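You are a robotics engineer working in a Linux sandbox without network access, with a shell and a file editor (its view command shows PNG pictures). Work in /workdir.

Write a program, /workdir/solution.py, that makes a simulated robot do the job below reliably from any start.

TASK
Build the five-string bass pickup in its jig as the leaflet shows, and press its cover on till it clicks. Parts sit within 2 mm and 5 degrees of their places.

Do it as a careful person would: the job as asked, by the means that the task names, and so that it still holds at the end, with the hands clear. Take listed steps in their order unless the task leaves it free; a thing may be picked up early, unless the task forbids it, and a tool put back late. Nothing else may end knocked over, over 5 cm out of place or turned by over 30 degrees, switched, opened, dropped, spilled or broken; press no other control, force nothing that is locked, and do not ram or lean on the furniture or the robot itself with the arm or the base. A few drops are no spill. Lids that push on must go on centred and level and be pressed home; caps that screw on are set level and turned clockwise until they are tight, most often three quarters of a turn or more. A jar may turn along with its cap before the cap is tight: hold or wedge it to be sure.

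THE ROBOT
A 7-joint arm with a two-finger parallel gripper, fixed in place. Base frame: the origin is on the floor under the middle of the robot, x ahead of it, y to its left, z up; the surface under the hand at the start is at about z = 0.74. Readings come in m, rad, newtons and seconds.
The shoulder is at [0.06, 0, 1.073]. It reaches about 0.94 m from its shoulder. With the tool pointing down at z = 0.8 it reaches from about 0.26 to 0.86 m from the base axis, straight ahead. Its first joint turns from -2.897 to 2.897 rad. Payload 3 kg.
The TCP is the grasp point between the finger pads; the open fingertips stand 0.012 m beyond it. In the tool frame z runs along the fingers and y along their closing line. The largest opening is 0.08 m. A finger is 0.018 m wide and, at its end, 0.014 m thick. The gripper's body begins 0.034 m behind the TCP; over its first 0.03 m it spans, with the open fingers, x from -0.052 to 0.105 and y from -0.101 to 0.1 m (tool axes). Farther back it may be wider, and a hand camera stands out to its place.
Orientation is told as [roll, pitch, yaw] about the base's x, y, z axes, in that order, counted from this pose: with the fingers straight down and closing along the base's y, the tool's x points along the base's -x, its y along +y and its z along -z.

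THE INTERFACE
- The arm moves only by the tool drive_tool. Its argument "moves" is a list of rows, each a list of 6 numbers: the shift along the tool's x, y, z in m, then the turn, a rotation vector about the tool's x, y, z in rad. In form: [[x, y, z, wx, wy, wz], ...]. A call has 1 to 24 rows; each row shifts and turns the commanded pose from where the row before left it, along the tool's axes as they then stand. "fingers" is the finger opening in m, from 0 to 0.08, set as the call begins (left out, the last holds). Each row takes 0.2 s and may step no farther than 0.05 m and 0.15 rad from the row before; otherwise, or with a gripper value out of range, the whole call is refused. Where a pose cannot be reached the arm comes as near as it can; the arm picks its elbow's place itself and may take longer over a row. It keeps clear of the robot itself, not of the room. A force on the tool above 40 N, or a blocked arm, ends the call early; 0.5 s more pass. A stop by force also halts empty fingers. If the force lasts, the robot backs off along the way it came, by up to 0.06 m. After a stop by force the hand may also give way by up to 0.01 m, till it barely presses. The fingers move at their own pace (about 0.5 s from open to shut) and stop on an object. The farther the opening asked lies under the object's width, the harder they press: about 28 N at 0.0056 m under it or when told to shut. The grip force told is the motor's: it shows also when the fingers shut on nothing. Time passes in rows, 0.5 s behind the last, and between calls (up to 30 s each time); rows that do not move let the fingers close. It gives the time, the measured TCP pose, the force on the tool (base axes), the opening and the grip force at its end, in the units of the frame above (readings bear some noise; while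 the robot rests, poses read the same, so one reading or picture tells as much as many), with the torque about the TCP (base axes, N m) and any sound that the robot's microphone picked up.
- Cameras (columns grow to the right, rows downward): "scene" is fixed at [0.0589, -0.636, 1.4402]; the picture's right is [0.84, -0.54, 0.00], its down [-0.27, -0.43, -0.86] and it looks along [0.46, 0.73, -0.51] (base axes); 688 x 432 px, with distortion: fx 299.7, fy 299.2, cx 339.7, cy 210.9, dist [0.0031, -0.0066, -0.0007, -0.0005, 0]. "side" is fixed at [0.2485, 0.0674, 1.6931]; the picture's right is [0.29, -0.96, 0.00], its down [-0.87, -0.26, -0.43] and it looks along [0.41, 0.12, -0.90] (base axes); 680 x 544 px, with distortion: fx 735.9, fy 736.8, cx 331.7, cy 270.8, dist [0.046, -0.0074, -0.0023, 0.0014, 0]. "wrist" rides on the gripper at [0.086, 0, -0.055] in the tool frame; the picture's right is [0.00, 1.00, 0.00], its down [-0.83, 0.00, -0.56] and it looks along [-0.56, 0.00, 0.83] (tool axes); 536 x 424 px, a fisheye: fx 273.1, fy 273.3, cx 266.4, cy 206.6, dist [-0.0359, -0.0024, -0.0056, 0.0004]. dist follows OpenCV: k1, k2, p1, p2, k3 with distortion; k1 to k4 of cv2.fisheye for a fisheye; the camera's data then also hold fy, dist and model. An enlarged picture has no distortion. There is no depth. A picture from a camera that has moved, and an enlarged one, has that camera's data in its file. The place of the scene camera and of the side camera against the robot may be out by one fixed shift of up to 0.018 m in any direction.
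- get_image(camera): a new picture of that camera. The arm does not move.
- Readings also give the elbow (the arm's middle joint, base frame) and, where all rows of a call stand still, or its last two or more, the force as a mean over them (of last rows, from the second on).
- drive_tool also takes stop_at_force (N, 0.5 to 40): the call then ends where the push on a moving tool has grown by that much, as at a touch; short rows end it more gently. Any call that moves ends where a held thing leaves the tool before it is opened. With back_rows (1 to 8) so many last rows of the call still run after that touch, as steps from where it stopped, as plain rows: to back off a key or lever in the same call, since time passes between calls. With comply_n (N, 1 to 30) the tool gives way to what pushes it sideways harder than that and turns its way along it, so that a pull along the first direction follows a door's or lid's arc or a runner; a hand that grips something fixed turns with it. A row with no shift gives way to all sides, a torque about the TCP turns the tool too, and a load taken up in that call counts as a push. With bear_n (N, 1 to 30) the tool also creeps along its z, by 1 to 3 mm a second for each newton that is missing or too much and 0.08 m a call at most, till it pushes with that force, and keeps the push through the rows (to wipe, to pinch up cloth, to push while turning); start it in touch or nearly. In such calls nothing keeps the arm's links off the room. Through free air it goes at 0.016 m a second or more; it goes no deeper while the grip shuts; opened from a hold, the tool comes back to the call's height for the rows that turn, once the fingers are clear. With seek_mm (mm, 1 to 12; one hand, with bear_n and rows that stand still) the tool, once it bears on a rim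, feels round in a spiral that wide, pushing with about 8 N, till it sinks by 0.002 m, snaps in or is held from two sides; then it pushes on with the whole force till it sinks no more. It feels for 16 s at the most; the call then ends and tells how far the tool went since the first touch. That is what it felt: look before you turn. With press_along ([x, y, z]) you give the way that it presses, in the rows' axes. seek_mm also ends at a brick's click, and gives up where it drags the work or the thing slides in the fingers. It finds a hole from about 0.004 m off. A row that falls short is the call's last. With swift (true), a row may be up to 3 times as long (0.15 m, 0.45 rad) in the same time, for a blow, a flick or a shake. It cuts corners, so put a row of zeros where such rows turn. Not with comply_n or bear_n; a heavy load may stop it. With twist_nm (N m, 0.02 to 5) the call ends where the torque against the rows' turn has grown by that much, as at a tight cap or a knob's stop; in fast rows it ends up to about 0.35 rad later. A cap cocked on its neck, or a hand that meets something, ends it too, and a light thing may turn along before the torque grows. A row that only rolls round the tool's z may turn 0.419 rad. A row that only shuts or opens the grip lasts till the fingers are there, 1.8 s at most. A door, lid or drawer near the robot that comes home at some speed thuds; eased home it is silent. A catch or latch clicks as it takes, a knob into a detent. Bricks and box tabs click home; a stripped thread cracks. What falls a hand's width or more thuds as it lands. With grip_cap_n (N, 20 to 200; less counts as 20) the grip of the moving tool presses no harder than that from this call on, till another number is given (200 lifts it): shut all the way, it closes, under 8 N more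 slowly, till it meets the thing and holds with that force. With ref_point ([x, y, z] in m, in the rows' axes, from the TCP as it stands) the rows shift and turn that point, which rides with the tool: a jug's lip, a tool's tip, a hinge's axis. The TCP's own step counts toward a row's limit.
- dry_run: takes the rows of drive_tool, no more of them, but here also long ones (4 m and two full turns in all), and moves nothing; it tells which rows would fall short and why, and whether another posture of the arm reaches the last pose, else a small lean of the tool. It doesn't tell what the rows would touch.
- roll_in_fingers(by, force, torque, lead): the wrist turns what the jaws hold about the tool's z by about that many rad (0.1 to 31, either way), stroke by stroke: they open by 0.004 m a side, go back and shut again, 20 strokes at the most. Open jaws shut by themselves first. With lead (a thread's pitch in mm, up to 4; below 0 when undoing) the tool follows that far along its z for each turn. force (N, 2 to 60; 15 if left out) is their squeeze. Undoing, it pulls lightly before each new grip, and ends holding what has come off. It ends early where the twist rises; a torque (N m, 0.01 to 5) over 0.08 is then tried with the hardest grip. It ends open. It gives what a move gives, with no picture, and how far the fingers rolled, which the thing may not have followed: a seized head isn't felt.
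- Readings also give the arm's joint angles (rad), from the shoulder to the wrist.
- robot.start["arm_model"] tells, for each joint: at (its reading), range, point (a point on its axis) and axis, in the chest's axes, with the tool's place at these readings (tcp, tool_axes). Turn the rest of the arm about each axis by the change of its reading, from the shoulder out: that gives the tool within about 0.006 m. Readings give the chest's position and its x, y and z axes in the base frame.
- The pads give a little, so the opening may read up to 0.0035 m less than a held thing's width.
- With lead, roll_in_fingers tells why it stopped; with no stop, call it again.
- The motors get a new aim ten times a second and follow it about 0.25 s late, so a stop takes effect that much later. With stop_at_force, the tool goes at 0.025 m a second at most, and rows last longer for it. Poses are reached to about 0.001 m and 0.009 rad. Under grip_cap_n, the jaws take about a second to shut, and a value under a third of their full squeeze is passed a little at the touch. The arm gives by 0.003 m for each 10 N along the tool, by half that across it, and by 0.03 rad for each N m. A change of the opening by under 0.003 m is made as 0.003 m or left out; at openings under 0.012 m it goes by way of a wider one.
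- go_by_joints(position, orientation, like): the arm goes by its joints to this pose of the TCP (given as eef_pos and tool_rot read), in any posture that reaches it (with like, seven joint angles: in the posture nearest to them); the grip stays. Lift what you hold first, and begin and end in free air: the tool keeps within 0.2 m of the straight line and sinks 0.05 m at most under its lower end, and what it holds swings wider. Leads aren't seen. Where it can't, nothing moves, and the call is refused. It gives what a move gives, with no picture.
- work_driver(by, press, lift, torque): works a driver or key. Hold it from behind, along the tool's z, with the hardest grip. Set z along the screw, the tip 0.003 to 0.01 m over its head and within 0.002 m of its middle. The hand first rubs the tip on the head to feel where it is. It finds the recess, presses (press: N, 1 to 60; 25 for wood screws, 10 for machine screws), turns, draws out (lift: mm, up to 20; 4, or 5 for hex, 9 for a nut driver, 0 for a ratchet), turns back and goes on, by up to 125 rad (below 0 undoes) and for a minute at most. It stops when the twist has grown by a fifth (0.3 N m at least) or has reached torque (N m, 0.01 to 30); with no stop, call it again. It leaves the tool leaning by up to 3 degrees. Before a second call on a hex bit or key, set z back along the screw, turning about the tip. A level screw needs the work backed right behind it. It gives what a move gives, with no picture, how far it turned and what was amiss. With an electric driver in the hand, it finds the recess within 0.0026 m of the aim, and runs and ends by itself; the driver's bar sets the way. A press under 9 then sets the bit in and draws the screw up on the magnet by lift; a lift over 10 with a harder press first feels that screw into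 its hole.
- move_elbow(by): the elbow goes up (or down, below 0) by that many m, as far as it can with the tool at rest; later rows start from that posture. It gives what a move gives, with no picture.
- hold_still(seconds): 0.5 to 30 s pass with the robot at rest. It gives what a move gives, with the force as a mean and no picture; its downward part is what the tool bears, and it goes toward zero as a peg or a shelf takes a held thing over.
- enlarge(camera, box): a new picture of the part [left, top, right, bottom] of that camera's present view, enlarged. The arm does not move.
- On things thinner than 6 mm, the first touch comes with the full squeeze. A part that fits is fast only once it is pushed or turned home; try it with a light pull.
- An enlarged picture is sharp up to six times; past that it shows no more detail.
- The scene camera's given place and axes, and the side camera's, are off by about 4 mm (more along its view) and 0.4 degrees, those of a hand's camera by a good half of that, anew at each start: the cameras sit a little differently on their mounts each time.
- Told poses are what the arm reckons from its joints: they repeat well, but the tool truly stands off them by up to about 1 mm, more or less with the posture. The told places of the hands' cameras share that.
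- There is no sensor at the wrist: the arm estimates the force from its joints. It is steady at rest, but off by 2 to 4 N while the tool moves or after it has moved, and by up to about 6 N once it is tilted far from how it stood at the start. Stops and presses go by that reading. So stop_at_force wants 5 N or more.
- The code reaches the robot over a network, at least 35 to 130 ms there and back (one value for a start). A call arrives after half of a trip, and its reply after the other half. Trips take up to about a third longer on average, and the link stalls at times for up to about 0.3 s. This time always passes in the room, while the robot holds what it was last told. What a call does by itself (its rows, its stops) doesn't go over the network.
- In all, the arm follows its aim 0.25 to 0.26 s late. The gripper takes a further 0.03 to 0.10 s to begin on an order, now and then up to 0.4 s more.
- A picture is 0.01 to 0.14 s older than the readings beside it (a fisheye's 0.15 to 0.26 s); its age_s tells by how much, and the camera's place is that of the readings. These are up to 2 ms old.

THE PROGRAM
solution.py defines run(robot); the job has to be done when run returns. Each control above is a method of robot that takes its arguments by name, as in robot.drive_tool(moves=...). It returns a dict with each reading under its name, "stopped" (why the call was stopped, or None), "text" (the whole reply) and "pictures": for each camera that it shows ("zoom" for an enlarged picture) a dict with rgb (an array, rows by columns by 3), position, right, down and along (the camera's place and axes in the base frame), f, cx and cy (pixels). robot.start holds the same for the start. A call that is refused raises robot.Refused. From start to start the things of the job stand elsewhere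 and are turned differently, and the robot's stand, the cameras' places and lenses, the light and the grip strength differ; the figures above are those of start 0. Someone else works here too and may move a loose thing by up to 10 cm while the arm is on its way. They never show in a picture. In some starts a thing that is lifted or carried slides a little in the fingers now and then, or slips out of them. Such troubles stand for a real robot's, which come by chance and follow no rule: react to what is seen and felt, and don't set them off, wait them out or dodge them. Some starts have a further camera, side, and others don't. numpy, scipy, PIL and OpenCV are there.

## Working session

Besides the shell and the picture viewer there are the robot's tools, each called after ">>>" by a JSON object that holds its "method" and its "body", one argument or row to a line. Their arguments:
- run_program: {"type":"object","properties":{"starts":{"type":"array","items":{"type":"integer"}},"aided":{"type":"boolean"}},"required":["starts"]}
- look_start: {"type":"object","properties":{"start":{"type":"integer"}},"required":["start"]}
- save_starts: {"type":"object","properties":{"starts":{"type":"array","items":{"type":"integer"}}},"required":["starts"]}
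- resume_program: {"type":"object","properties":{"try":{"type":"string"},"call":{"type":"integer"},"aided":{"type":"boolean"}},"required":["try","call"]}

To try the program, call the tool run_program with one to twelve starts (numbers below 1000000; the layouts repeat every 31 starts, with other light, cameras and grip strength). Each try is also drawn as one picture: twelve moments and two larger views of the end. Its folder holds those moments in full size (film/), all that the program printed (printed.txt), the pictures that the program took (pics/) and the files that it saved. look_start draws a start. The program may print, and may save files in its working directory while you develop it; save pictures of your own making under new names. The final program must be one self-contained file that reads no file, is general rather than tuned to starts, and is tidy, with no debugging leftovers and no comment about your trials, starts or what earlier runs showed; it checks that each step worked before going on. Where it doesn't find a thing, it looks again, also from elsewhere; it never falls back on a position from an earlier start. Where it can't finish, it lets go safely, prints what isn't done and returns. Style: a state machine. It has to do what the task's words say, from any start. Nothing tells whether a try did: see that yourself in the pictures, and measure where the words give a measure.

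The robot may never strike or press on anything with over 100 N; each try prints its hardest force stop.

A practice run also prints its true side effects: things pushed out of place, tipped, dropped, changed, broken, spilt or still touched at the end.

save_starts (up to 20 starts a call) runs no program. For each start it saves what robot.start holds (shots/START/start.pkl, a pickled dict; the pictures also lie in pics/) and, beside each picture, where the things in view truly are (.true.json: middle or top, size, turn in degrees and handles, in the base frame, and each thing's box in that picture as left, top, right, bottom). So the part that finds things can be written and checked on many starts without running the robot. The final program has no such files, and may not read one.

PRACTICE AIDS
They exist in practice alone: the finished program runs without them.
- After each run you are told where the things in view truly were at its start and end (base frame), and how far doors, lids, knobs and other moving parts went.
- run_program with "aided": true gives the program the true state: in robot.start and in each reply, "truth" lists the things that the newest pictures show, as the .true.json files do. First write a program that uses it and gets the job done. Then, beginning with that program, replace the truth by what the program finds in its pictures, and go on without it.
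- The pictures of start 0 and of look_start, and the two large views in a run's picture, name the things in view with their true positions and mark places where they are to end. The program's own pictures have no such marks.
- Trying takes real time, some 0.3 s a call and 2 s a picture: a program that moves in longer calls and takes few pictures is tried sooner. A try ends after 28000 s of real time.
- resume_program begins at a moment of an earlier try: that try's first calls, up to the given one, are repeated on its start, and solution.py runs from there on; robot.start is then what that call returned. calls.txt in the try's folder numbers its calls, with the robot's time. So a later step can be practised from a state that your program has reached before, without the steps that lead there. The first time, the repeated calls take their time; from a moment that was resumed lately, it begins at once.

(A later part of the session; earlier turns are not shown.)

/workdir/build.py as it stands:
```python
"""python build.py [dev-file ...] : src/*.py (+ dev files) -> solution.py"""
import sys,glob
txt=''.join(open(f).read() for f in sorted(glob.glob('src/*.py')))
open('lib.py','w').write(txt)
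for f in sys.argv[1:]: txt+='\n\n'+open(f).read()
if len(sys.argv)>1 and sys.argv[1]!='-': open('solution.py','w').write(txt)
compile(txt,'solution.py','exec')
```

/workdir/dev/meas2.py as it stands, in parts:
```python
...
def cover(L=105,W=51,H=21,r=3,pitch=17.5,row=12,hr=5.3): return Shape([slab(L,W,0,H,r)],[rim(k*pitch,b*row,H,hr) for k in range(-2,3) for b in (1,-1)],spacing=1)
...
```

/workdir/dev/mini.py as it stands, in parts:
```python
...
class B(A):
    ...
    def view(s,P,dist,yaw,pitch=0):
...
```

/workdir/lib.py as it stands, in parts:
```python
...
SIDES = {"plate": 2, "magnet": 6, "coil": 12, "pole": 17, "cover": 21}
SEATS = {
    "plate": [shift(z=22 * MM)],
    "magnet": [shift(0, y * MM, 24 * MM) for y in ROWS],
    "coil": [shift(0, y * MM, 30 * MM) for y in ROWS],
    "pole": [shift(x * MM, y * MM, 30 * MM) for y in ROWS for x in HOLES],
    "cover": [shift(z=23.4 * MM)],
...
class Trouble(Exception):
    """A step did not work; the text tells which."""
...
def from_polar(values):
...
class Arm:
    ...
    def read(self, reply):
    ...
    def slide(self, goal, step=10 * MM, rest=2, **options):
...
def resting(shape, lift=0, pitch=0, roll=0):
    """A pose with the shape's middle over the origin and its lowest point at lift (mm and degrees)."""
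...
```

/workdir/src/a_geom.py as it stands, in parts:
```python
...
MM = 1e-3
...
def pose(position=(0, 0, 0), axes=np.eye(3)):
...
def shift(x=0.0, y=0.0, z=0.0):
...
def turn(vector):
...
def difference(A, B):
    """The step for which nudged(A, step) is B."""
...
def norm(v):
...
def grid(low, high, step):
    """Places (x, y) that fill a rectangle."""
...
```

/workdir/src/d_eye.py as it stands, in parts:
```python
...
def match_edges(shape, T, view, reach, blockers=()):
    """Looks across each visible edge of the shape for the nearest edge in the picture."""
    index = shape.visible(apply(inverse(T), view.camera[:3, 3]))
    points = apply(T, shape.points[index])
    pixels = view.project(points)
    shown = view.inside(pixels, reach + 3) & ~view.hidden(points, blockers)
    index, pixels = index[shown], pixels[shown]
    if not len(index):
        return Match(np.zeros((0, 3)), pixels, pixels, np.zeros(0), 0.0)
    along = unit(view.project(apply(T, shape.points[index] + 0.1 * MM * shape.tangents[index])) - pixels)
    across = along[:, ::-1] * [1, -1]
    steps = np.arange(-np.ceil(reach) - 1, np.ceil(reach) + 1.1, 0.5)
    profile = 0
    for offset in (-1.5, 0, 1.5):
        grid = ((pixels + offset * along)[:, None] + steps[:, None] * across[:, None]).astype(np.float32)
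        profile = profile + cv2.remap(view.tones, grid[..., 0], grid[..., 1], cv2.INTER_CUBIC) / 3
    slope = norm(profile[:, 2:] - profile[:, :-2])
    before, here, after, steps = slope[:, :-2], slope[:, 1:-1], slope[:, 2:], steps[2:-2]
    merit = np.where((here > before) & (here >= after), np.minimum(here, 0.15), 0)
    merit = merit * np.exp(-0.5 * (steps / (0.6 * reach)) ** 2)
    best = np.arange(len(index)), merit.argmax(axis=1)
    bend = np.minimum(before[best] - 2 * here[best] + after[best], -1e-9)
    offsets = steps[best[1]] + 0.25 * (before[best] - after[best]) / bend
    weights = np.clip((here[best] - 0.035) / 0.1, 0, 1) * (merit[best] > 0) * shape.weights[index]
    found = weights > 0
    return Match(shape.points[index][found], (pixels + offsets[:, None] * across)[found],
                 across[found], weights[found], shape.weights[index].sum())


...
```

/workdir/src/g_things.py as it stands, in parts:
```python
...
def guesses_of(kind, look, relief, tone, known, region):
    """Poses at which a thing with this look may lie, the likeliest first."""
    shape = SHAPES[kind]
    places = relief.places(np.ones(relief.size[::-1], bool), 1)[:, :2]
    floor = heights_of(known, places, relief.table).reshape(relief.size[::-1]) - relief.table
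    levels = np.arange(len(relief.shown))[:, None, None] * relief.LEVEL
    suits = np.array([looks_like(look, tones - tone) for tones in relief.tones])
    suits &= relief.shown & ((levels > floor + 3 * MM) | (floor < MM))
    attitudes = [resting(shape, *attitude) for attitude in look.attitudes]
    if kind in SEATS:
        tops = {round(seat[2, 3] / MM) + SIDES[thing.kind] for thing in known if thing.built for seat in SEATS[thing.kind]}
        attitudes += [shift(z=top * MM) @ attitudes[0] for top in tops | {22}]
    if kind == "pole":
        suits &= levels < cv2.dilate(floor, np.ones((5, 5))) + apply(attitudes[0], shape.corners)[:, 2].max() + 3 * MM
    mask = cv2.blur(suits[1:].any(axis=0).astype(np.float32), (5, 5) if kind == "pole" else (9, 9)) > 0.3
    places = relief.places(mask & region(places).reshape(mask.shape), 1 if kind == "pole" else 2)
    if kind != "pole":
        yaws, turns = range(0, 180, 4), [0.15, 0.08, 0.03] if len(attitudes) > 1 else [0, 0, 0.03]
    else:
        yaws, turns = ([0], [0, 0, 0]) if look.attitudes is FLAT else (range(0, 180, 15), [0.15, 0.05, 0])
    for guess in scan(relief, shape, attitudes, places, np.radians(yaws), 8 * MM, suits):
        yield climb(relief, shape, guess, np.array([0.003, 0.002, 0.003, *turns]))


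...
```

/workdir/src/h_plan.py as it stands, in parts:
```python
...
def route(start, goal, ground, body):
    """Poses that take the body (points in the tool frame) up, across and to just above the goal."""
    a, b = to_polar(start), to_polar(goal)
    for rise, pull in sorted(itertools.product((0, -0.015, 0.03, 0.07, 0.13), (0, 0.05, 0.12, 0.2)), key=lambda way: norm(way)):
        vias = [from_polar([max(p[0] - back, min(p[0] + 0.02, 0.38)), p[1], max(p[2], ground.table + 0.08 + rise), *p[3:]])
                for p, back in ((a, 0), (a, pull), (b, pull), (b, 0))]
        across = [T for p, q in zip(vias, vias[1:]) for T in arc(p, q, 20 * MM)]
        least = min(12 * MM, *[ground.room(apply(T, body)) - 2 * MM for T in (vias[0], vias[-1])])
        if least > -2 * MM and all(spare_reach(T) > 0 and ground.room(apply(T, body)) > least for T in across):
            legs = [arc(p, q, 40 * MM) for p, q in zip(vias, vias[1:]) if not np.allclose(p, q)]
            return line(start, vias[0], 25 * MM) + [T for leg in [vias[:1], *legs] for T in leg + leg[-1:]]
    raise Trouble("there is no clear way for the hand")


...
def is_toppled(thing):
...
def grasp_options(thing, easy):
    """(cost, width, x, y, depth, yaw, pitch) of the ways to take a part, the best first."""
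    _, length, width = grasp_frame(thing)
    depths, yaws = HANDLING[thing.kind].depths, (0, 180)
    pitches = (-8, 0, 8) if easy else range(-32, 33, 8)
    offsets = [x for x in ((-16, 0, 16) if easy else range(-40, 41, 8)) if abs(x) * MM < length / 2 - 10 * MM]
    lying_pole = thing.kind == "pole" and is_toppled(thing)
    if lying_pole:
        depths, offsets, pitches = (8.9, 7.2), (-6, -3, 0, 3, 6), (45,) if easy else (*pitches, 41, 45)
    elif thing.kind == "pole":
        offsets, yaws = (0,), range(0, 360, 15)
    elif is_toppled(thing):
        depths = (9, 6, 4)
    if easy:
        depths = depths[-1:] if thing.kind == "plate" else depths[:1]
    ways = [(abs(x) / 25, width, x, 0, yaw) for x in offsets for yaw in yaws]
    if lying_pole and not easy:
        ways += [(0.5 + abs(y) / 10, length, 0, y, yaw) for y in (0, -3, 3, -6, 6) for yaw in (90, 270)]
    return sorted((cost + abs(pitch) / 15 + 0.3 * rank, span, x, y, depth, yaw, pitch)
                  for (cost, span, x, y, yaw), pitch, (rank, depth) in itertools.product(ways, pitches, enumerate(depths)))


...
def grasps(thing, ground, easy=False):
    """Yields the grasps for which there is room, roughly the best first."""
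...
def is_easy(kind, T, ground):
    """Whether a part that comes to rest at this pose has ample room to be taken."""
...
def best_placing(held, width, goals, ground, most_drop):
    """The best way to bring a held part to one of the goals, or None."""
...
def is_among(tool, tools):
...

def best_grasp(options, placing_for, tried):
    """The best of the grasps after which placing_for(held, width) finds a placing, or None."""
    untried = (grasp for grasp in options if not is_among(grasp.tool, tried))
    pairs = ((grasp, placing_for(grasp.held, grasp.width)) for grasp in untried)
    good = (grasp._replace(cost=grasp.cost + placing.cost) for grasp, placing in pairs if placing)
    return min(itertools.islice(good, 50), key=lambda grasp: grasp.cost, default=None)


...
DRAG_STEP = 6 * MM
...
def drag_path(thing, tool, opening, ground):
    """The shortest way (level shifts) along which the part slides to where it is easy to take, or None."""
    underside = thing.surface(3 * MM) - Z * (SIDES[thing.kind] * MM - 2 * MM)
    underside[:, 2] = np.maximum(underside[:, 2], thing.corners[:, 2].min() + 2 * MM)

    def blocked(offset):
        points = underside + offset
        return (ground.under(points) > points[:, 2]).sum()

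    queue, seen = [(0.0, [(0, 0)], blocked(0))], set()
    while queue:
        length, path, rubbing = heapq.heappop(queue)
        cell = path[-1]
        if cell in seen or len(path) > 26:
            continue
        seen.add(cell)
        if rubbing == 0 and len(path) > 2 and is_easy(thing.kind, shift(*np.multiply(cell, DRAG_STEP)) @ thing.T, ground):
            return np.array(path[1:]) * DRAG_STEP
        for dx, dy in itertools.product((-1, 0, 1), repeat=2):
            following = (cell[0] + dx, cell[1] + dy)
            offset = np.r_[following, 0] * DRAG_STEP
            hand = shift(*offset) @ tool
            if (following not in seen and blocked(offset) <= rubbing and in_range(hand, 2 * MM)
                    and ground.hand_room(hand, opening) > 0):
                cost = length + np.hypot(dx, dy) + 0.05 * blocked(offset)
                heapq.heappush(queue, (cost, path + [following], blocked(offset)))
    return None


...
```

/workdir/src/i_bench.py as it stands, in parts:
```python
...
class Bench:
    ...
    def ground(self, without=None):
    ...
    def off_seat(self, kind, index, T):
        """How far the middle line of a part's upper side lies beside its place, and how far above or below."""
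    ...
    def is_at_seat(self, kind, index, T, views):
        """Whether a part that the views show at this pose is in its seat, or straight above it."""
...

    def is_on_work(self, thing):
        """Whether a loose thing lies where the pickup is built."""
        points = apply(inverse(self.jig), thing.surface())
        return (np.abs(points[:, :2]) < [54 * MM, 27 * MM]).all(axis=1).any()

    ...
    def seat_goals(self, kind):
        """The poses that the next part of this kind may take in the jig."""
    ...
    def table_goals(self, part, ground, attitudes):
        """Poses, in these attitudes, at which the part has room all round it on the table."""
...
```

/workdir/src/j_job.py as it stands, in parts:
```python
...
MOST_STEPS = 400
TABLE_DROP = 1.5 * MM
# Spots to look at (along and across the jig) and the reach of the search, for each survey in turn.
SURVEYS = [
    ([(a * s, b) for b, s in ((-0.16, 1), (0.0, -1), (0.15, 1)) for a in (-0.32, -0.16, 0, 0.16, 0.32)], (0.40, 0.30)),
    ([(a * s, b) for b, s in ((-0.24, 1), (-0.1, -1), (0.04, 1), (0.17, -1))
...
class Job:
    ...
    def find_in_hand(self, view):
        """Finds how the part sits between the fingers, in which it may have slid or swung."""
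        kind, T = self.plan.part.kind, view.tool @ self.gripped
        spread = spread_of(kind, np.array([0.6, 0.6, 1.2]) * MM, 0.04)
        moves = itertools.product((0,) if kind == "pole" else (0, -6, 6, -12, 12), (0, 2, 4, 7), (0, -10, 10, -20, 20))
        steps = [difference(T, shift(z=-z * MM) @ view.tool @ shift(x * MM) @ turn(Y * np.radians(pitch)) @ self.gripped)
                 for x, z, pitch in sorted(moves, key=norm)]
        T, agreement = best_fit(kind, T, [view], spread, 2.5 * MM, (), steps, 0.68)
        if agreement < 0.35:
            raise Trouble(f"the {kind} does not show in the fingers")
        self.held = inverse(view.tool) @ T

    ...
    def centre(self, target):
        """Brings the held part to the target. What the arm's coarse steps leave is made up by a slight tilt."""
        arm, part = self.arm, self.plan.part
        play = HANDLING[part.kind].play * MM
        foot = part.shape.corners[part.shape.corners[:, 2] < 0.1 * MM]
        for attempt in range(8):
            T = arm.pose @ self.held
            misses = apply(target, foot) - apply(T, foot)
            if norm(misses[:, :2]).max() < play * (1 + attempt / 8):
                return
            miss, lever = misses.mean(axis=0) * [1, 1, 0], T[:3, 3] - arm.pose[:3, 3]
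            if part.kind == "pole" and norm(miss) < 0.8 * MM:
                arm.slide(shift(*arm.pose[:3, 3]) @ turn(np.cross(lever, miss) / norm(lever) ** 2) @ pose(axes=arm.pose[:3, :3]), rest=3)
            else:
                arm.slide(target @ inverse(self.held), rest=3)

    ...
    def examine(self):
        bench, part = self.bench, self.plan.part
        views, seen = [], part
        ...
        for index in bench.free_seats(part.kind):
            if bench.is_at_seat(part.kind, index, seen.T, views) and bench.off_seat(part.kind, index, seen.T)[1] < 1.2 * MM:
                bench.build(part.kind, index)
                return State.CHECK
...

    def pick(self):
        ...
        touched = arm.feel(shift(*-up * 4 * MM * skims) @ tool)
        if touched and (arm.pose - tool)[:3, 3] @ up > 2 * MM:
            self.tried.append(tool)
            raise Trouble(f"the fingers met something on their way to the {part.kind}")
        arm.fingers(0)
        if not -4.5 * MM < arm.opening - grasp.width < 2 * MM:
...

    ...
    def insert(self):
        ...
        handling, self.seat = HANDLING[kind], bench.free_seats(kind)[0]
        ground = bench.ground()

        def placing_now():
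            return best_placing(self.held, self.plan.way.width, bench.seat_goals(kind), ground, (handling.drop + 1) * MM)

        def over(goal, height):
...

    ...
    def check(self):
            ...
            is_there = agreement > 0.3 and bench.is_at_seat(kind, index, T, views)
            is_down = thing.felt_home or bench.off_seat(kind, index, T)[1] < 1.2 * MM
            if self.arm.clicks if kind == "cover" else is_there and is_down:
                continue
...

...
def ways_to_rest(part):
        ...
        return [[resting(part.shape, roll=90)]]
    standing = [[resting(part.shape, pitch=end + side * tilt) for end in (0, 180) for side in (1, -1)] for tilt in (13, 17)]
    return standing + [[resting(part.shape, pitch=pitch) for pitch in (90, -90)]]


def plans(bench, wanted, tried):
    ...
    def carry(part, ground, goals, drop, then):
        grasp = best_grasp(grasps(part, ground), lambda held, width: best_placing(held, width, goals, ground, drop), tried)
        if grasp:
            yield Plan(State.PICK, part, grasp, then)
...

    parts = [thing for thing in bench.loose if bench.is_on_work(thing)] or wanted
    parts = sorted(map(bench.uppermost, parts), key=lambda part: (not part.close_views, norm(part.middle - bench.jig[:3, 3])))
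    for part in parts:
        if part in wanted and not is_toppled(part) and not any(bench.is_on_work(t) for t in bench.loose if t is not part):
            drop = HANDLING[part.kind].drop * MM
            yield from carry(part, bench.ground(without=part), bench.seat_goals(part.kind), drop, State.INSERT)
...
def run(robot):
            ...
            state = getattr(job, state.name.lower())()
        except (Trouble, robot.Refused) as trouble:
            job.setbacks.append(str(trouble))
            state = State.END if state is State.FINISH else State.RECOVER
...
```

```bash
cd /workdir; python - <<'E'
def sub(path, old, new):
    t=open(path).read(); assert t.count(old)==1,(path,old,t.count(old)); open(path,'w').write(t.replace(old,new))
t=open('src/a_geom.py').read()
open('src/a_geom.py','w').write('''"""Builds the five-string bass pickup in its jig: baseplate, two magnets, two coils, ten poles, cover.

All seeing is done with the hand camera, by fitting the edges of the things' known shapes to its
pictures. The jig, seen from all sides, also tells how that camera sits on the hand.

The job is a state machine (class Job):

    LOCATE    find the jig
    SURVEY    find the parts and whatever else stands round the jig
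    CHOOSE    decide which part is next and how to handle it
    EXAMINE   look at that part closely
    PICK      take it
    INSERT    line it up with its seat and lower it till it is felt to be in
    SET_DOWN  put it on a free spot, to take it afresh
    DRAG      slide it out of a place where the fingers cannot take it
    TIP       lay it flat if it lies on its side
    PRESS     push it home; the cover till it clicks
    CHECK     see that the layer just built sits in its place
    RECOVER   free the hand after a step that did not work
    FINISH    let go and lift the hand clear
"""

'''+t)
sub('src/g_things.py','''        tops = {round(seat[2, 3] / MM) + SIDES[thing.kind] for thing in known if thing.built for seat in SEATS[thing.kind]}
        attitudes += [shift(z=top * MM) @ attitudes[0] for top in tops | {22}]
''','''        tops = {round(SEATS[thing.kind][0][2, 3] / MM) + SIDES[thing.kind] for thing in known if thing.built}
        attitudes += [shift(z=top * MM) @ attitudes[0] for top in tops | {round(SEATS["plate"][0][2, 3] / MM)}]
''')
sub('src/h_plan.py','''    for rise, pull in sorted(itertools.product((0, -0.015, 0.03, 0.07, 0.13), (0, 0.05, 0.12, 0.2)), key=lambda way: norm(way)):
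        vias = [from_polar([max(p[0] - back, min(p[0] + 0.02, 0.38)), p[1], max(p[2], ground.table + 0.08 + rise), *p[3:]])
''','''    for rise, pull in sorted(itertools.product((0, -0.015, 0.03, 0.07, 0.13), (0, 0.05, 0.12, 0.2)), key=norm):
        height = ground.table + 0.08 + rise
        vias = [from_polar([max(p[0] - back, min(p[0] + 0.02, 0.38)), p[1], max(p[2], height), *p[3:]])
''')
sub('src/h_plan.py','''    return sorted((cost + abs(pitch) / 15 + 0.3 * rank, span, x, y, depth, yaw, pitch)
                  for (cost, span, x, y, yaw), pitch, (rank, depth) in itertools.product(ways, pitches, enumerate(depths)))
''','''    return sorted((cost + abs(pitch) / 15 + 0.3 * rank, span, x, y, depth, yaw, pitch)
                  for cost, span, x, y, yaw in ways for pitch in pitches for rank, depth in enumerate(depths))
''')
sub('src/h_plan.py','''        if rubbing == 0 and len(path) > 2 and is_easy(thing.kind, shift(*np.multiply(cell, DRAG_STEP)) @ thing.T, ground):
''','''        moved = shift(*np.multiply(cell, DRAG_STEP)) @ thing.T
        if rubbing == 0 and len(path) > 2 and is_easy(thing.kind, moved, ground):
''')
sub('src/j_job.py','''        steps = [difference(T, shift(z=-z * MM) @ view.tool @ shift(x * MM) @ turn(Y * np.radians(pitch)) @ self.gripped)
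                 for x, z, pitch in sorted(moves, key=norm)]
''','''        hands = [shift(z=-z * MM) @ view.tool @ shift(x * MM) @ turn(Y * np.radians(pitch))
                 for x, z, pitch in sorted(moves, key=norm)]
        steps = [difference(T, hand @ self.gripped) for hand in hands]
''')
sub('src/j_job.py','''                arm.slide(shift(*arm.pose[:3, 3]) @ turn(np.cross(lever, miss) / norm(lever) ** 2) @ pose(axes=arm.pose[:3, :3]), rest=3)
''','''                tilt = turn(np.cross(lever, miss) / norm(lever) ** 2)
                arm.slide(pose(arm.pose[:3, 3], (tilt @ arm.pose)[:3, :3]), rest=3)
''')
sub('src/j_job.py','''            if bench.is_at_seat(part.kind, index, seen.T, views) and bench.off_seat(part.kind, index, seen.T)[1] < 1.2 * MM:
''','''            if bench.is_at_seat(part.kind, index, seen.T, views) and bench.is_down(part.kind, index, seen.T):
''')
sub('src/j_job.py','''            is_down = thing.felt_home or bench.off_seat(kind, index, T)[1] < 1.2 * MM
''','''            is_down = thing.felt_home or bench.is_down(kind, index, T)
''')
sub('src/i_bench.py','''    def is_on_work(''','''    def is_down(self, kind, index, T):
        return self.off_seat(kind, index, T)[1] < 1.2 * MM

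    def is_on_work(''')
sub('src/j_job.py','''            return best_placing(self.held, self.plan.way.width, bench.seat_goals(kind), ground, (handling.drop + 1) * MM)
''','''            return best_placing(self.held, width, bench.seat_goals(kind), ground, (handling.drop + 1) * MM)
''')
sub('src/j_job.py','''        ground = bench.ground()

        def placing_now():''','''        ground, width = bench.ground(), self.plan.way.width

        def placing_now():''')
sub('src/j_job.py','''        ground = bench.ground()
        placings = (best_placing(self.held, self.plan.way.width, bench.table_goals(part, ground, attitudes), ground, drop)
''','''        ground, width = bench.ground(), self.plan.way.width
        placings = (best_placing(self.held, width, bench.table_goals(part, ground, attitudes), ground, drop)
''')
sub('src/j_job.py','''    standing = [[resting(part.shape, pitch=end + side * tilt) for end in (0, 180) for side in (1, -1)] for tilt in (13, 17)]
''','''    standing = [[resting(part.shape, pitch=end + side * tilt) for end in (0, 180) for side in (1, -1)]
                for tilt in (13, 17)]
''')
sub('src/j_job.py','''        grasp = best_grasp(grasps(part, ground), lambda held, width: best_placing(held, width, goals, ground, drop), tried)
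''','''        grasp = best_grasp(part, goals, ground, drop, tried)
''')
sub('src/h_plan.py','''def best_grasp(options, placing_for, tried):
    """The best of the grasps after which placing_for(held, width) finds a placing, or None."""
    untried = (grasp for grasp in options if not is_among(grasp.tool, tried))
    pairs = ((grasp, placing_for(grasp.held, grasp.width)) for grasp in untried)
''','''def best_grasp(part, goals, ground, most_drop, tried):
    """The best untried grasp with which the part can also be brought to one of the goals, or None."""
    untried = (grasp for grasp in grasps(part, ground) if not is_among(grasp.tool, tried))
    pairs = ((grasp, best_placing(grasp.held, grasp.width, goals, ground, most_drop)) for grasp in untried)
''')
sub('src/j_job.py','''    parts = [thing for thing in bench.loose if bench.is_on_work(thing)] or wanted
    parts = sorted(map(bench.uppermost, parts), key=lambda part: (not part.close_views, norm(part.middle - bench.jig[:3, 3])))
    for part in parts:
        if part in wanted and not is_toppled(part) and not any(bench.is_on_work(t) for t in bench.loose if t is not part):
''','''    strays = [thing for thing in bench.loose if bench.is_on_work(thing)]
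    parts = sorted(map(bench.uppermost, strays or wanted),
                   key=lambda part: (not part.close_views, norm(part.middle - bench.jig[:3, 3])))
    for part in parts:
        if part in wanted and not is_toppled(part) and all(stray is part for stray in strays):
''')
sub('src/j_job.py','''        except (Trouble, robot.Refused) as trouble:
''','''        except (Trouble, robot.Refused, *RECKONING_ERRORS) as trouble:
''')
sub('src/j_job.py','''TABLE_DROP = 1.5 * MM
''','''TABLE_DROP = 1.5 * MM
# What a fit or a plan may raise when a picture gives it nothing to work on.
RECKONING_ERRORS = (ArithmeticError, LookupError, ValueError, cv2.error)
''')
sub('src/d_eye.py','''        grid = ((pixels + offset * along)[:, None] + steps[:, None] * across[:, None]).astype(np.float32)
        profile = profile + cv2.remap(view.tones, grid[..., 0], grid[..., 1], cv2.INTER_CUBIC) / 3
''','''        probes = ((pixels + offset * along)[:, None] + steps[:, None] * across[:, None]).astype(np.float32)
        profile = profile + cv2.remap(view.tones, probes[..., 0], probes[..., 1], cv2.INTER_CUBIC) / 3
''')
E
python build.py dev/tools.py dev/trace.py; awk 'length>120{print FILENAME":"FNR": "length}' src/*.py; grep -n "best_grasp\|is_seated" dev/*.py | head
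```

```text
dev/t_plan.py:11:            b=None if is_toppled(t) else best_grasp(grasps(t,g),lambda h,w:best_placing(h,w,goals,g,HANDLING[kind].drop*MM),[])
```

>>> {"method": "run_program", "body": {
  "starts": [216,217,218,219,220,222]
}}

```text
start 216: the program ran to its end; ended at 1033 s after 590 calls; force stops 0; side effects: none; picture: runs/029_start216/film.png
truly, at the start (base frame, m): brass baseplate middle [0.155, 0.682, 0.756], turned -33.0 degrees; bar magnet middle [0.089, 0.571, 0.743], turned -79.0 degrees; pickup coil middle [-0.056, 0.596, 0.76], turned 33.0 degrees; bar magnet middle [0.113, 0.495, 0.743], turned -21.0 degrees; pickup coil middle [-0.016, 0.532, 0.761], turned 172.0 degrees; steel pole middle [0.168, 0.442, 0.748], turned 126.0 degrees; steel pole middle [0.285, 0.687, 0.748], turned 176.0 degrees; steel pole middle [0.326, 0.724, 0.748], turned -133.0 degrees; steel pole middle [0.388, 0.462, 0.748], turned 80.0 degrees; steel pole middle [0.5, 0.526, 0.748], turned 160.0 degrees; steel pole middle [0.251, 0.44, 0.748], turned 77.0 degrees; steel pole middle [0.322, 0.469, 0.748], turned -174.0 degrees; steel pole middle [0.381, 0.764, 0.748], turned -22.0 degrees; steel pole middle [0.386, 0.669, 0.748], turned -133.0 degrees; steel pole middle [0.286, 0.654, 0.748], turned -179.0 degrees; pickup cover middle [0.515, 0.675, 0.75], turned -166.0 degrees
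truly, at the end (base frame, m): brass baseplate middle [0.191, 0.598, 0.77], turned 0.0 degrees; bar magnet middle [0.191, 0.61, 0.767], turned 0.0 degrees; pickup coil middle [0.191, 0.587, 0.776], turned 1.0 degrees; bar magnet middle [0.19, 0.587, 0.767], turned 0.0 degrees; pickup coil middle [0.191, 0.61, 0.776], turned -180.0 degrees; steel pole middle [0.191, 0.61, 0.778], turned 156.0 degrees; steel pole middle [0.173, 0.61, 0.778], turned -139.0 degrees; steel pole middle [0.156, 0.586, 0.778], turned -134.0 degrees; steel pole middle [0.191, 0.586, 0.778], turned 109.0 degrees; steel pole middle [0.226, 0.587, 0.778], turned -155.0 degrees; steel pole middle [0.208, 0.61, 0.778], turned 137.0 degrees; steel pole middle [0.225, 0.61, 0.778], turned -129.0 degrees; steel pole middle [0.208, 0.586, 0.778], turned 36.0 degrees; steel pole middle [0.173, 0.586, 0.778], turned -103.0 degrees; steel pole middle [0.156, 0.61, 0.778], turned -135.0 degrees; pickup cover middle [0.191, 0.598, 0.774], turned 180.0 degrees
set_down(magnet) set_down(magnet) T[pick c516] the cover has been moved
press(cover) calls 591 clock 1033 clicks 1
The pickup is built and its cover has clicked home.

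start 217: the program ran to its end; ended at 816 s after 490 calls; force stops 0; side effects: none; picture: runs/029_start217/film.png
truly, at the start (base frame, m): brass baseplate middle [0.736, 0.428, 0.748], turned -11.0 degrees; bar magnet middle [0.535, 0.255, 0.743], turned 5.0 degrees; pickup coil middle [0.7, 0.083, 0.746], turned 46.0 degrees; bar magnet middle [0.515, 0.42, 0.756], turned 103.0 degrees; pickup coil middle [0.717, 0.233, 0.746], turned -118.0 degrees; steel pole middle [0.644, -0.03, 0.748], turned -106.0 degrees; steel pole middle [0.491, 0.173, 0.748], turned 35.0 degrees; steel pole middle [0.663, 0.26, 0.748], turned 84.0 degrees; steel pole middle [0.778, 0.134, 0.748], turned 90.0 degrees; steel pole middle [0.762, -0.067, 0.748], turned 155.0 degrees; steel pole middle [0.646, -0.124, 0.748], turned 119.0 degrees; steel pole middle [0.775, -0.098, 0.748], turned 48.0 degrees; steel pole middle [0.653, 0.005, 0.748], turned 134.0 degrees; steel pole middle [0.468, -0.053, 0.748], turned -170.0 degrees; steel pole middle [0.637, -0.082, 0.748], turned -170.0 degrees; pickup cover middle [0.49, 0.095, 0.75], turned -87.0 degrees
truly, at the end (base frame, m): brass baseplate middle [0.598, 0.16, 0.77], turned -90.0 degrees; bar magnet middle [0.61, 0.161, 0.767], turned 90.0 degrees; pickup coil middle [0.61, 0.16, 0.776], turned 90.0 degrees; bar magnet middle [0.587, 0.161, 0.767], turned 90.0 degrees; pickup coil middle [0.587, 0.16, 0.776], turned -90.0 degrees; steel pole middle [0.61, 0.125, 0.778], turned -91.0 degrees; steel pole middle [0.61, 0.195, 0.778], turned 34.0 degrees; steel pole middle [0.61, 0.178, 0.778], turned 69.0 degrees; steel pole middle [0.61, 0.143, 0.778], turned 150.0 degrees; steel pole middle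 [0.587, 0.161, 0.778], turned 142.0 degrees; steel pole middle [0.587, 0.143, 0.778], turned 149.0 degrees; steel pole middle [0.587, 0.125, 0.778], turned 61.0 degrees; steel pole middle [0.61, 0.16, 0.778], turned 149.0 degrees; steel pole middle [0.587, 0.178, 0.778], turned -169.0 degrees; steel pole middle [0.587, 0.196, 0.778], turned -150.0 degrees; pickup cover middle [0.598, 0.16, 0.774], turned -90.0 degrees
press(cover) calls 491 clock 816 clicks 1
The pickup is built and its cover has clicked home.

start 218: the program ran to its end; ended at 1231 s after 719 calls; force stops 0; side effects: none; picture: runs/029_start218/film.png
truly, at the start (base frame, m): brass baseplate middle [0.424, 0.335, 0.748], turned 128.0 degrees; bar magnet middle [0.47, 0.244, 0.743], turned 52.0 degrees; pickup coil middle [0.432, 0.494, 0.749], turned -135.0 degrees; bar magnet middle [0.658, 0.509, 0.743], turned -32.0 degrees; pickup coil middle [0.564, 0.631, 0.746], turned -41.0 degrees; steel pole middle [0.669, 0.356, 0.748], turned 26.0 degrees; steel pole middle [0.726, 0.407, 0.748], turned -33.0 degrees; steel pole middle [0.829, 0.244, 0.748], turned -70.0 degrees; steel pole middle [0.757, -0.012, 0.748], turned -2.0 degrees; steel pole middle [0.674, 0.439, 0.748], turned 135.0 degrees; steel pole middle [0.801, 0.028, 0.748], turned -166.0 degrees; steel pole middle [0.651, 0.404, 0.748], turned 12.0 degrees; steel pole middle [0.588, 0.464, 0.748], turned -162.0 degrees; steel pole middle [0.686, 0.32, 0.748], turned -163.0 degrees; steel pole middle [0.816, 0.088, 0.748], turned 92.0 degrees; pickup cover middle [0.796, 0.336, 0.75], turned -59.0 degrees
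truly, at the end (base frame, m): brass baseplate middle [0.593, 0.324, 0.77], turned 135.0 degrees; bar magnet middle [0.601, 0.333, 0.767], turned 135.0 degrees; pickup coil middle [0.601, 0.332, 0.776], turned -45.0 degrees; bar magnet middle [0.585, 0.317, 0.767], turned -45.0 degrees; pickup coil middle [0.585, 0.316, 0.776], turned -45.0 degrees; steel pole middle [0.576, 0.357, 0.778], turned 23.0 degrees; steel pole middle [0.56, 0.341, 0.778], turned -33.0 degrees; steel pole middle [0.572, 0.328, 0.778], turned -10.0 degrees; steel pole middle [0.609, 0.291, 0.778], turned 28.0 degrees; steel pole middle [0.626, 0.308, 0.778], turned 164.0 degrees; steel pole middle [0.597, 0.303, 0.778], turned -123.0 degrees; steel pole middle [0.601, 0.333, 0.778], turned 58.0 degrees; steel pole middle [0.614, 0.32, 0.778], turned -148.0 degrees; steel pole middle [0.589, 0.345, 0.778], turned -119.0 degrees; steel pole middle [0.585, 0.316, 0.778], turned 137.0 degrees; pickup cover middle [0.593, 0.324, 0.774], turned -45.0 degrees
T[insert c62] stopped in row 3: the held thing left the tool; the commanded pose is 
T[insert c113] stopped in row 4: the held thing left the tool; the commanded pose is 
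drag(magnet) drag(coil) drag(cover) press(cover) calls 720 clock 1231 clicks 1
The pickup is built and its cover has clicked home.

start 219: the program ran to its end; ended at 963 s after 561 calls; force stops 0; side effects: none; picture: runs/029_start219/film.png
truly, at the start (base frame, m): brass baseplate middle [0.366, 0.522, 0.762], turned -174.0 degrees; bar magnet middle [0.082, 0.759, 0.743], turned -70.0 degrees; pickup coil middle [0.218, 0.695, 0.75], turned -135.0 degrees; bar magnet middle [0.221, 0.56, 0.743], turned 134.0 degrees; pickup coil middle [0.316, 0.829, 0.761], turned 135.0 degrees; steel pole middle [0.429, 0.656, 0.748], turned 115.0 degrees; steel pole middle [0.492, 0.589, 0.748], turned 54.0 degrees; steel pole middle [0.193, 0.542, 0.748], turned 129.0 degrees; steel pole middle [0.542, 0.369, 0.748], turned -9.0 degrees; steel pole middle [0.516, 0.527, 0.748], turned 111.0 degrees; steel pole middle [0.397, 0.702, 0.748], turned -11.0 degrees; steel pole middle [0.259, 0.691, 0.748], turned -54.0 degrees; steel pole middle [0.572, 0.55, 0.748], turned 176.0 degrees; steel pole middle [0.551, 0.491, 0.748], turned 4.0 degrees; steel pole middle [0.335, 0.43, 0.748], turned -166.0 degrees; pickup cover middle [0.274, 0.367, 0.75], turned -98.0 degrees
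truly, at the end (base frame, m): brass baseplate middle [0.31, 0.607, 0.77], turned 135.0 degrees; bar magnet middle [0.302, 0.599, 0.767], turned -45.0 degrees; pickup coil middle [0.319, 0.615, 0.776], turned -45.0 degrees; bar magnet middle [0.318, 0.616, 0.767], turned 135.0 degrees; pickup coil middle [0.302, 0.599, 0.776], turned 135.0 degrees; steel pole middle [0.306, 0.628, 0.778], turned 130.0 degrees; steel pole middle [0.277, 0.624, 0.778], turned 36.0 degrees; steel pole middle [0.331, 0.603, 0.778], turned 116.0 degrees; steel pole middle [0.327, 0.574, 0.778], turned 4.0 degrees; steel pole middle [0.29, 0.611, 0.778], turned 112.0 degrees; steel pole middle [0.319, 0.616, 0.778], turned -11.0 degrees; steel pole middle [0.294, 0.64, 0.778], turned -69.0 degrees; steel pole middle [0.315, 0.587, 0.778], turned -169.0 degrees; steel pole middle [0.302, 0.599, 0.778], turned 7.0 degrees; steel pole middle [0.343, 0.591, 0.778], turned -169.0 degrees; pickup cover middle [0.31, 0.607, 0.774], turned -45.0 degrees
drag(coil) press(cover) calls 562 clock 963 clicks 1
The pickup is built and its cover has clicked home.

start 220: the program ran to its end; ended at 818 s after 483 calls; force stops 1, the hardest at 40 N; side effects: none; picture: runs/029_start220/film.png
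truly, at the start (base frame, m): brass baseplate middle [0.241, 0.569, 0.756], turned -64.0 degrees; bar magnet middle [0.528, 0.268, 0.743], turned 164.0 degrees; pickup coil middle [0.668, 0.346, 0.746], turned -88.0 degrees; bar magnet middle [0.741, 0.421, 0.743], turned -141.0 degrees; pickup coil middle [0.595, 0.485, 0.746], turned -139.0 degrees; steel pole middle [0.543, 0.53, 0.748], turned 21.0 degrees; steel pole middle [0.451, 0.242, 0.748], turned 70.0 degrees; steel pole middle [0.701, 0.281, 0.748], turned -67.0 degrees; steel pole middle [0.68, 0.431, 0.748], turned 159.0 degrees; steel pole middle [0.767, 0.274, 0.748], turned -36.0 degrees; steel pole middle [0.591, 0.206, 0.748], turned -166.0 degrees; steel pole middle [0.358, 0.28, 0.748], turned 108.0 degrees; steel pole middle [0.457, 0.506, 0.748], turned -160.0 degrees; steel pole middle [0.453, 0.334, 0.748], turned -153.0 degrees; steel pole middle [0.43, 0.468, 0.748], turned 115.0 degrees; pickup cover middle [0.624, 0.083, 0.75], turned -48.0 degrees
truly, at the end (base frame, m): brass baseplate middle [0.522, 0.395, 0.77], turned -45.0 degrees; bar magnet middle [0.531, 0.403, 0.767], turned 135.0 degrees; pickup coil middle [0.514, 0.387, 0.776], turned -45.0 degrees; bar magnet middle [0.514, 0.387, 0.767], turned -45.0 degrees; pickup coil middle [0.53, 0.403, 0.776], turned -45.0 degrees; steel pole middle [0.542, 0.391, 0.778], turned 33.0 degrees; steel pole middle [0.489, 0.412, 0.778], turned 82.0 degrees; steel pole middle [0.526, 0.374, 0.778], turned -57.0 degrees; steel pole middle [0.555, 0.378, 0.778], turned -174.0 degrees; steel pole middle [0.538, 0.362, 0.778], turned -23.0 degrees; steel pole middle [0.514, 0.387, 0.778], turned -137.0 degrees; steel pole middle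 [0.502, 0.399, 0.778], turned 103.0 degrees; steel pole middle [0.53, 0.403, 0.778], turned -131.0 degrees; steel pole middle [0.506, 0.428, 0.778], turned -151.0 degrees; steel pole middle [0.518, 0.415, 0.778], turned 129.0 degrees; pickup cover middle [0.522, 0.395, 0.774], turned -45.0 degrees
press(cover) calls 484 clock 818 clicks 1
The pickup is built and its cover has clicked home.

start 222: the program ran to its end; ended at 928 s after 555 calls; force stops 0; side effects: none; picture: runs/029_start222/film.png
truly, at the start (base frame, m): brass baseplate middle [0.467, 0.254, 0.748], turned 75.0 degrees; bar magnet middle [0.416, 0.367, 0.755], turned 78.0 degrees; pickup coil middle [0.53, 0.526, 0.755], turned -1.0 degrees; bar magnet middle [0.313, 0.342, 0.743], turned 90.0 degrees; pickup coil middle [0.756, 0.332, 0.746], turned 73.0 degrees; steel pole middle [0.862, 0.032, 0.748], turned 111.0 degrees; steel pole middle [0.639, 0.367, 0.748], turned -44.0 degrees; steel pole middle [0.723, -0.059, 0.748], turned 159.0 degrees; steel pole middle [0.667, 0.126, 0.748], turned -10.0 degrees; steel pole middle [0.626, 0.116, 0.748], turned -29.0 degrees; steel pole middle [0.578, 0.036, 0.748], turned -177.0 degrees; steel pole middle [0.679, 0.355, 0.748], turned 54.0 degrees; steel pole middle [0.579, 0.192, 0.748], turned 124.0 degrees; steel pole middle [0.736, 0.253, 0.748], turned -39.0 degrees; steel pole middle [0.75, 0.217, 0.748], turned -152.0 degrees; pickup cover middle [0.854, 0.198, 0.75], turned -21.0 degrees
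truly, at the end (base frame, m): brass baseplate middle [0.629, 0.289, 0.77], turned 135.0 degrees; bar magnet middle [0.637, 0.297, 0.767], turned 135.0 degrees; pickup coil middle [0.621, 0.28, 0.776], turned -45.0 degrees; bar magnet middle [0.62, 0.28, 0.767], turned 135.0 degrees; pickup coil middle [0.637, 0.297, 0.776], turned 135.0 degrees; steel pole middle [0.633, 0.268, 0.778], turned 170.0 degrees; steel pole middle [0.612, 0.322, 0.778], turned -14.0 degrees; steel pole middle [0.645, 0.255, 0.778], turned -171.0 degrees; steel pole middle [0.596, 0.305, 0.778], turned 6.0 degrees; steel pole middle [0.608, 0.293, 0.778], turned 7.0 degrees; steel pole middle [0.62, 0.28, 0.778], turned -130.0 degrees; steel pole middle [0.625, 0.309, 0.778], turned 84.0 degrees; steel pole middle [0.637, 0.297, 0.778], turned 169.0 degrees; steel pole middle [0.65, 0.284, 0.778], turned 6.0 degrees; steel pole middle [0.662, 0.272, 0.778], turned -93.0 degrees; pickup cover middle [0.629, 0.289, 0.774], turned 135.0 degrees
set_down(magnet) press(cover) calls 556 clock 928 clicks 1
The pickup is built and its cover has clicked home.
```

```bash
cd /workdir; for s in 216 222; do echo "--- $s"; awk '/^== .* magnet$/||/^== choose/{p=1} /^== .* (coil|pole|cover)$/{p=0} p' runs/029_start$s/log.txt | grep -v -E "fit jig|fit plate|== choose|seen|examine" | sed -n '3,200p' | awk '/fit magnet/{c++; if(c>1 && last_ins) next} /== insert/{last_ins=1;c=0} /== (pick|check|set_down)/{last_ins=0} {print}' | cut -c1-110 | grep -v "fingers\|PICK" ; done | head -120
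```

```text
--- 216
    held [ 0.   0.  12.1] rot [0. 0. 0.] open 65
== pick call55 t94 plate
      feel 6 False left [-0.62  0.01  0.13] F [1.8 1.1 2.5]
== insert call63 t112 plate
      centred in 0: [-0.11 -0.06  0.36] [-0.44 -0.24 -0.3 ]
      feel 6 True left [ 0.3   0.2  -2.86] F [-0.3 -1.2  1.8]
      let go at [ 0.2   0.16 -0.14] [-0.32 -0.3  -0.3 ]
== check call72 t133 plate
    held [16.   0.  12.8] rot [0. 0. 0.] open 21
    held [ 8.  -0.  12.8] rot [0. 0. 0.] open 21
== pick call84 t154 magnet
      fit magnet v[30] [ 0.3   0.06 -0.82] [0.   0.   0.17] 0.49
      feel 6 True left [ 0.59  0.26 -3.9 ] F [ 1.7 -0.9  0.9]
== insert call93 t170 magnet
      fit magnet v[31] [-0.21  0.17  0.34] [-0.04 -0.27  0.11] 0.78
      centred in 6: [-0.26  0.44 -0.04] [ 0.16  0.18 -0.06]
      feel 6 True left [ 0.2  -0.4  -3.13] F [ 1.1 -2.8  1. ]
      let go at [-0.12  0.1   1.13] [0.04 0.   0.06]
== check call109 t194 magnet
      fit magnet v[33, 34] [ 0.61  0.27 -0.71] [ 1.09  0.11 -0.23] 0.89
    held [ 0.   0.  15.3] rot [0. 0. 0.] open 26
    held [ 0.   0.  15.3] rot [0. 0. 0.] open 26
== pick call121 t215 magnet
      fit magnet v[36] [-0.06  0.02 -0.82] [0.   0.01 0.06] 0.61
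      feel 6 False left [0.37 0.06 0.9 ] F [ 1.5 -1.1  0. ]
== insert call128 t230 magnet
      fit magnet v[37] [0.26 0.19 1.22] [ 0.07 -0.36 -0.02] 0.78
== set_down call132 t234 magnet
      feel 6 True left [-0.04 -0.41 -7.4 ] F [ 1.  -0.6  1.7]
      let go at [ 73.89 191.98 -23.65] [ -0.12   0.06 -59.33]
    held [ 0.  -0.  15.3] rot [0. 0. 0.] open 26
    held [ 0.   0.  15.3] rot [0. 0. 0.] open 26
== pick call143 t256 magnet
      fit magnet v[39] [ 0.1  -0.14 -0.64] [0.   0.01 0.12] 0.51
      feel 6 False left [0.32 0.7  1.38] F [ 0.9 -1.3  0.7]
== insert call152 t272 magnet
      fit magnet v[40] [0.81 0.19 1.52] [-0.09 -0.31  0.01] 0.79
== set_down call156 t278 magnet
      feel 6 True left [ 0.12 -0.46 -7.7 ] F [ 0.8 -0.7  1.5]
      let go at [ 74.06 191.91 -23.36] [ -0.14  -0.01 -59.48]
    held [ 0.   0.  15.3] rot [0. 0. 0.] open 26
    held [ 0.  -0.  15.3] rot [0. 0. 0.] open 26
== pick call167 t299 magnet
      fit magnet v[42] [ 0.03  0.01 -0.67] [0.   0.   0.15] 0.48
      feel 6 False left [0.02 0.19 0.45] F [ 1.3 -0.4  2.1]
== insert call175 t314 magnet
      fit magnet v[43] [0.28 0.19 0.61] [ 0.03 -0.23 -0.13] 0.79
      centred in 0: [-0.23 -0.06  1.08] [ 0.15 -0.    0.14]
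      feel 6 True left [ 0.6  -0.1  -2.96] F [ 0.2 -1.4  0.7]
      let go at [ 0.26 -0.12  4.58] [-0.08 -0.    0.15]
== check call185 t328 magnet
      fit magnet v[45, 46] [-0.02  0.69 -0.54] [ 0.79  0.49 -0.06] 0.88
      fit magnet v[45, 46] [-0.05  0.34 -0.11] [-0.17 -0.07 -0.5 ] 0.85
    held [-0.  0. 15.] rot [0. 0. 0.] open 36
--- 222
    held [ 0.   0.  12.1] rot [0. 0. 0.] open 65
== pick call55 t94 plate
      feel 6 True left [ 0.34  0.08 -4.99] F [ 1.1 -0.9  1.6]
== insert call65 t113 plate
      centred in 0: [-0.17 -0.4   0.6 ] [ 0.12 -0.18 -0.23]
      feel 6 True left [ 0.    0.1  -2.91] F [ 0.  -0.4  2.1]
      let go at [-0.25 -0.36 -0.1 ] [ 0.   -0.12 -0.23]
== check call74 t134 plate
    held [-8.   0.  15.3] rot [0. 0. 0.] open 26
    held [-8.   0.  13.8] rot [0. 0. 0.] open 26
== pick call90 t161 magnet
      fit magnet v[32] [-1.5   0.53 -1.13] [0.59 1.99 0.01] 0.73
      fit magnet v[30, 31, 32] [ 0.54 -0.21  0.79] [-0.1  -2.44 -0.35] 0.41
      feel 6 False left [-0.45 -0.83 -0.21] F [-0.5 -0.8  5. ]
== insert call98 t177 magnet
      fit magnet v[33] [ 0.56  0.08 -0.56] [0.94 2.21 0.03] 0.67
      centred in 4: [0.31 0.23 0.31] [-0.03  0.16 -0.14]
      feel 6 True left [-0.1   0.   -8.31] F [ 0.  -0.3  1.1]
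      centred in 3: [-0.31  0.27  0.18] [ 0.22 -0.21  0.01]
      feel 6 True left [ 0.   -0.4  -7.37] F [-0.5 -0.4  2. ]
      centred in 1: [-0.21  0.13  0.05] [ 0.1   0.07 -0.07]
      feel 6 True left [-0.2  -0.3  -8.55] F [-0.8 -1.3  0.3]
      centred in 1: [0.09 0.08 0.32] [ 0.13 -0.32  0.03]
      feel 6 True left [ -0.2    0.1  -10.02] F [-1.1 -1.1  0.1]
      centred in 5: [ 0.26  0.17 -0.17] [-0.12 -0.36 -0.12]
      feel 6 True left [-0.1  -0.5  -8.03] F [ 0.9 -0.8  1.8]
      centred in 2: [-0.35 -0.   -0.92] [0.41 0.23 0.25]
      feel 6 True left [ 0.3  -0.6  -7.18] F [1.1 0.6 1.5]
== set_down call142 t238 magnet
      feel 6 True left [-1.52 -0.7  -6.89] F [1.1 0.7 0.8]
      let go at [ 89.92 130.78 -24.33] [  0.2    0.13 -45.24]
    held [ 0.   0.  12.8] rot [0. 0. 0.] open 26
    held [-0.   0.  12.8] rot [0. 0. 0.] open 26
== pick call153 t258 magnet
      fit magnet v[41] [ 0.4  -0.07 -0.8 ] [0.   0.   0.08] 0.58
      feel 6 True left [ 0.12  0.69 -4.69] F [ 0.8 -0.8  2. ]
== insert call160 t272 magnet
      fit magnet v[42] [-0.01 -0.03 -0.68] [-0.3  -0.36  0.04] 0.78
      centred in 3: [ 0.1  -0.15 -0.78] [ 0.44 -0.19 -0.43]
      feel 6 True left [ 0.2  -0.3  -2.82] F [ 0.  -0.3  0.5]
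      let go at [ 0.45 -0.22 -0.18] [ 0.44 -0.19 -0.43]
== check call172 t289 magnet
      fit magnet v[44, 45] [ 0.11  0.41 -0.73] [-0.49 -0.13 -0.28] 0.90
    held [-0.   0.  15.3] rot [0. 0. 0.] open 26
    held [ 0.   0.  15.3] rot [0. 0. 0.] open 26
== pick call184 t309 magnet
      fit magnet v[47] [ 0.03  0.25 -0.61] [-0.    0.    0.01] 0.60
      feel 6 False left [-0.16  0.18  0.4 ] F [1.3 0.  0.6]
== insert call192 t323 magnet
      fit magnet v[48] [ 0.35  0.09 -0.07] [-0.14 -0.06  0.14] 0.77
      centred in 1: [-0.18 -0.12  0.14] [ 0.43 -0.33  0.22]
      feel 6 True left [-0.3  -0.3  -3.24] F [ 0.2 -0.2  1.9]
      let go at [-0.06 -0.45  4.64] [ 0.32 -0.27  0.22]
== check call203 t338 magnet
      fit magnet v[50, 51] [ 0.12  0.7  -0.73] [-0.87 -0.11 -0.18] 0.92
      fit magnet v[50, 51] [0.3  0.03 0.25] [0.72 0.88 0.  ] 0.84
    held [ 0.  0. 15.] rot [0. 0. 0.] open 36
```

```bash
cd /workdir; python - <<'E'
def sub(path, old, new):
    t=open(path).read(); assert t.count(old)==1,(path,old,t.count(old)); open(path,'w').write(t.replace(old,new))
sub('src/j_job.py','''        if touched and (arm.pose - tool)[:3, 3] @ up > 2 * MM:
            self.tried.append(tool)
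            raise Trouble(f"the fingers met something on their way to the {part.kind}")
''','''        too_high = (arm.pose - tool)[:3, 3] @ up
        if touched and too_high > 2 * MM:
            self.tried.append(tool)
            raise Trouble(f"the fingers met something on their way to the {part.kind}")
        if too_high < -0.6 * MM and not skims:
            arm.slide(shift(*up * MM) @ arm.pose, rest=3)
''')
E
python build.py dev/tools.py dev/trace.py
```

```text
(no output)
```

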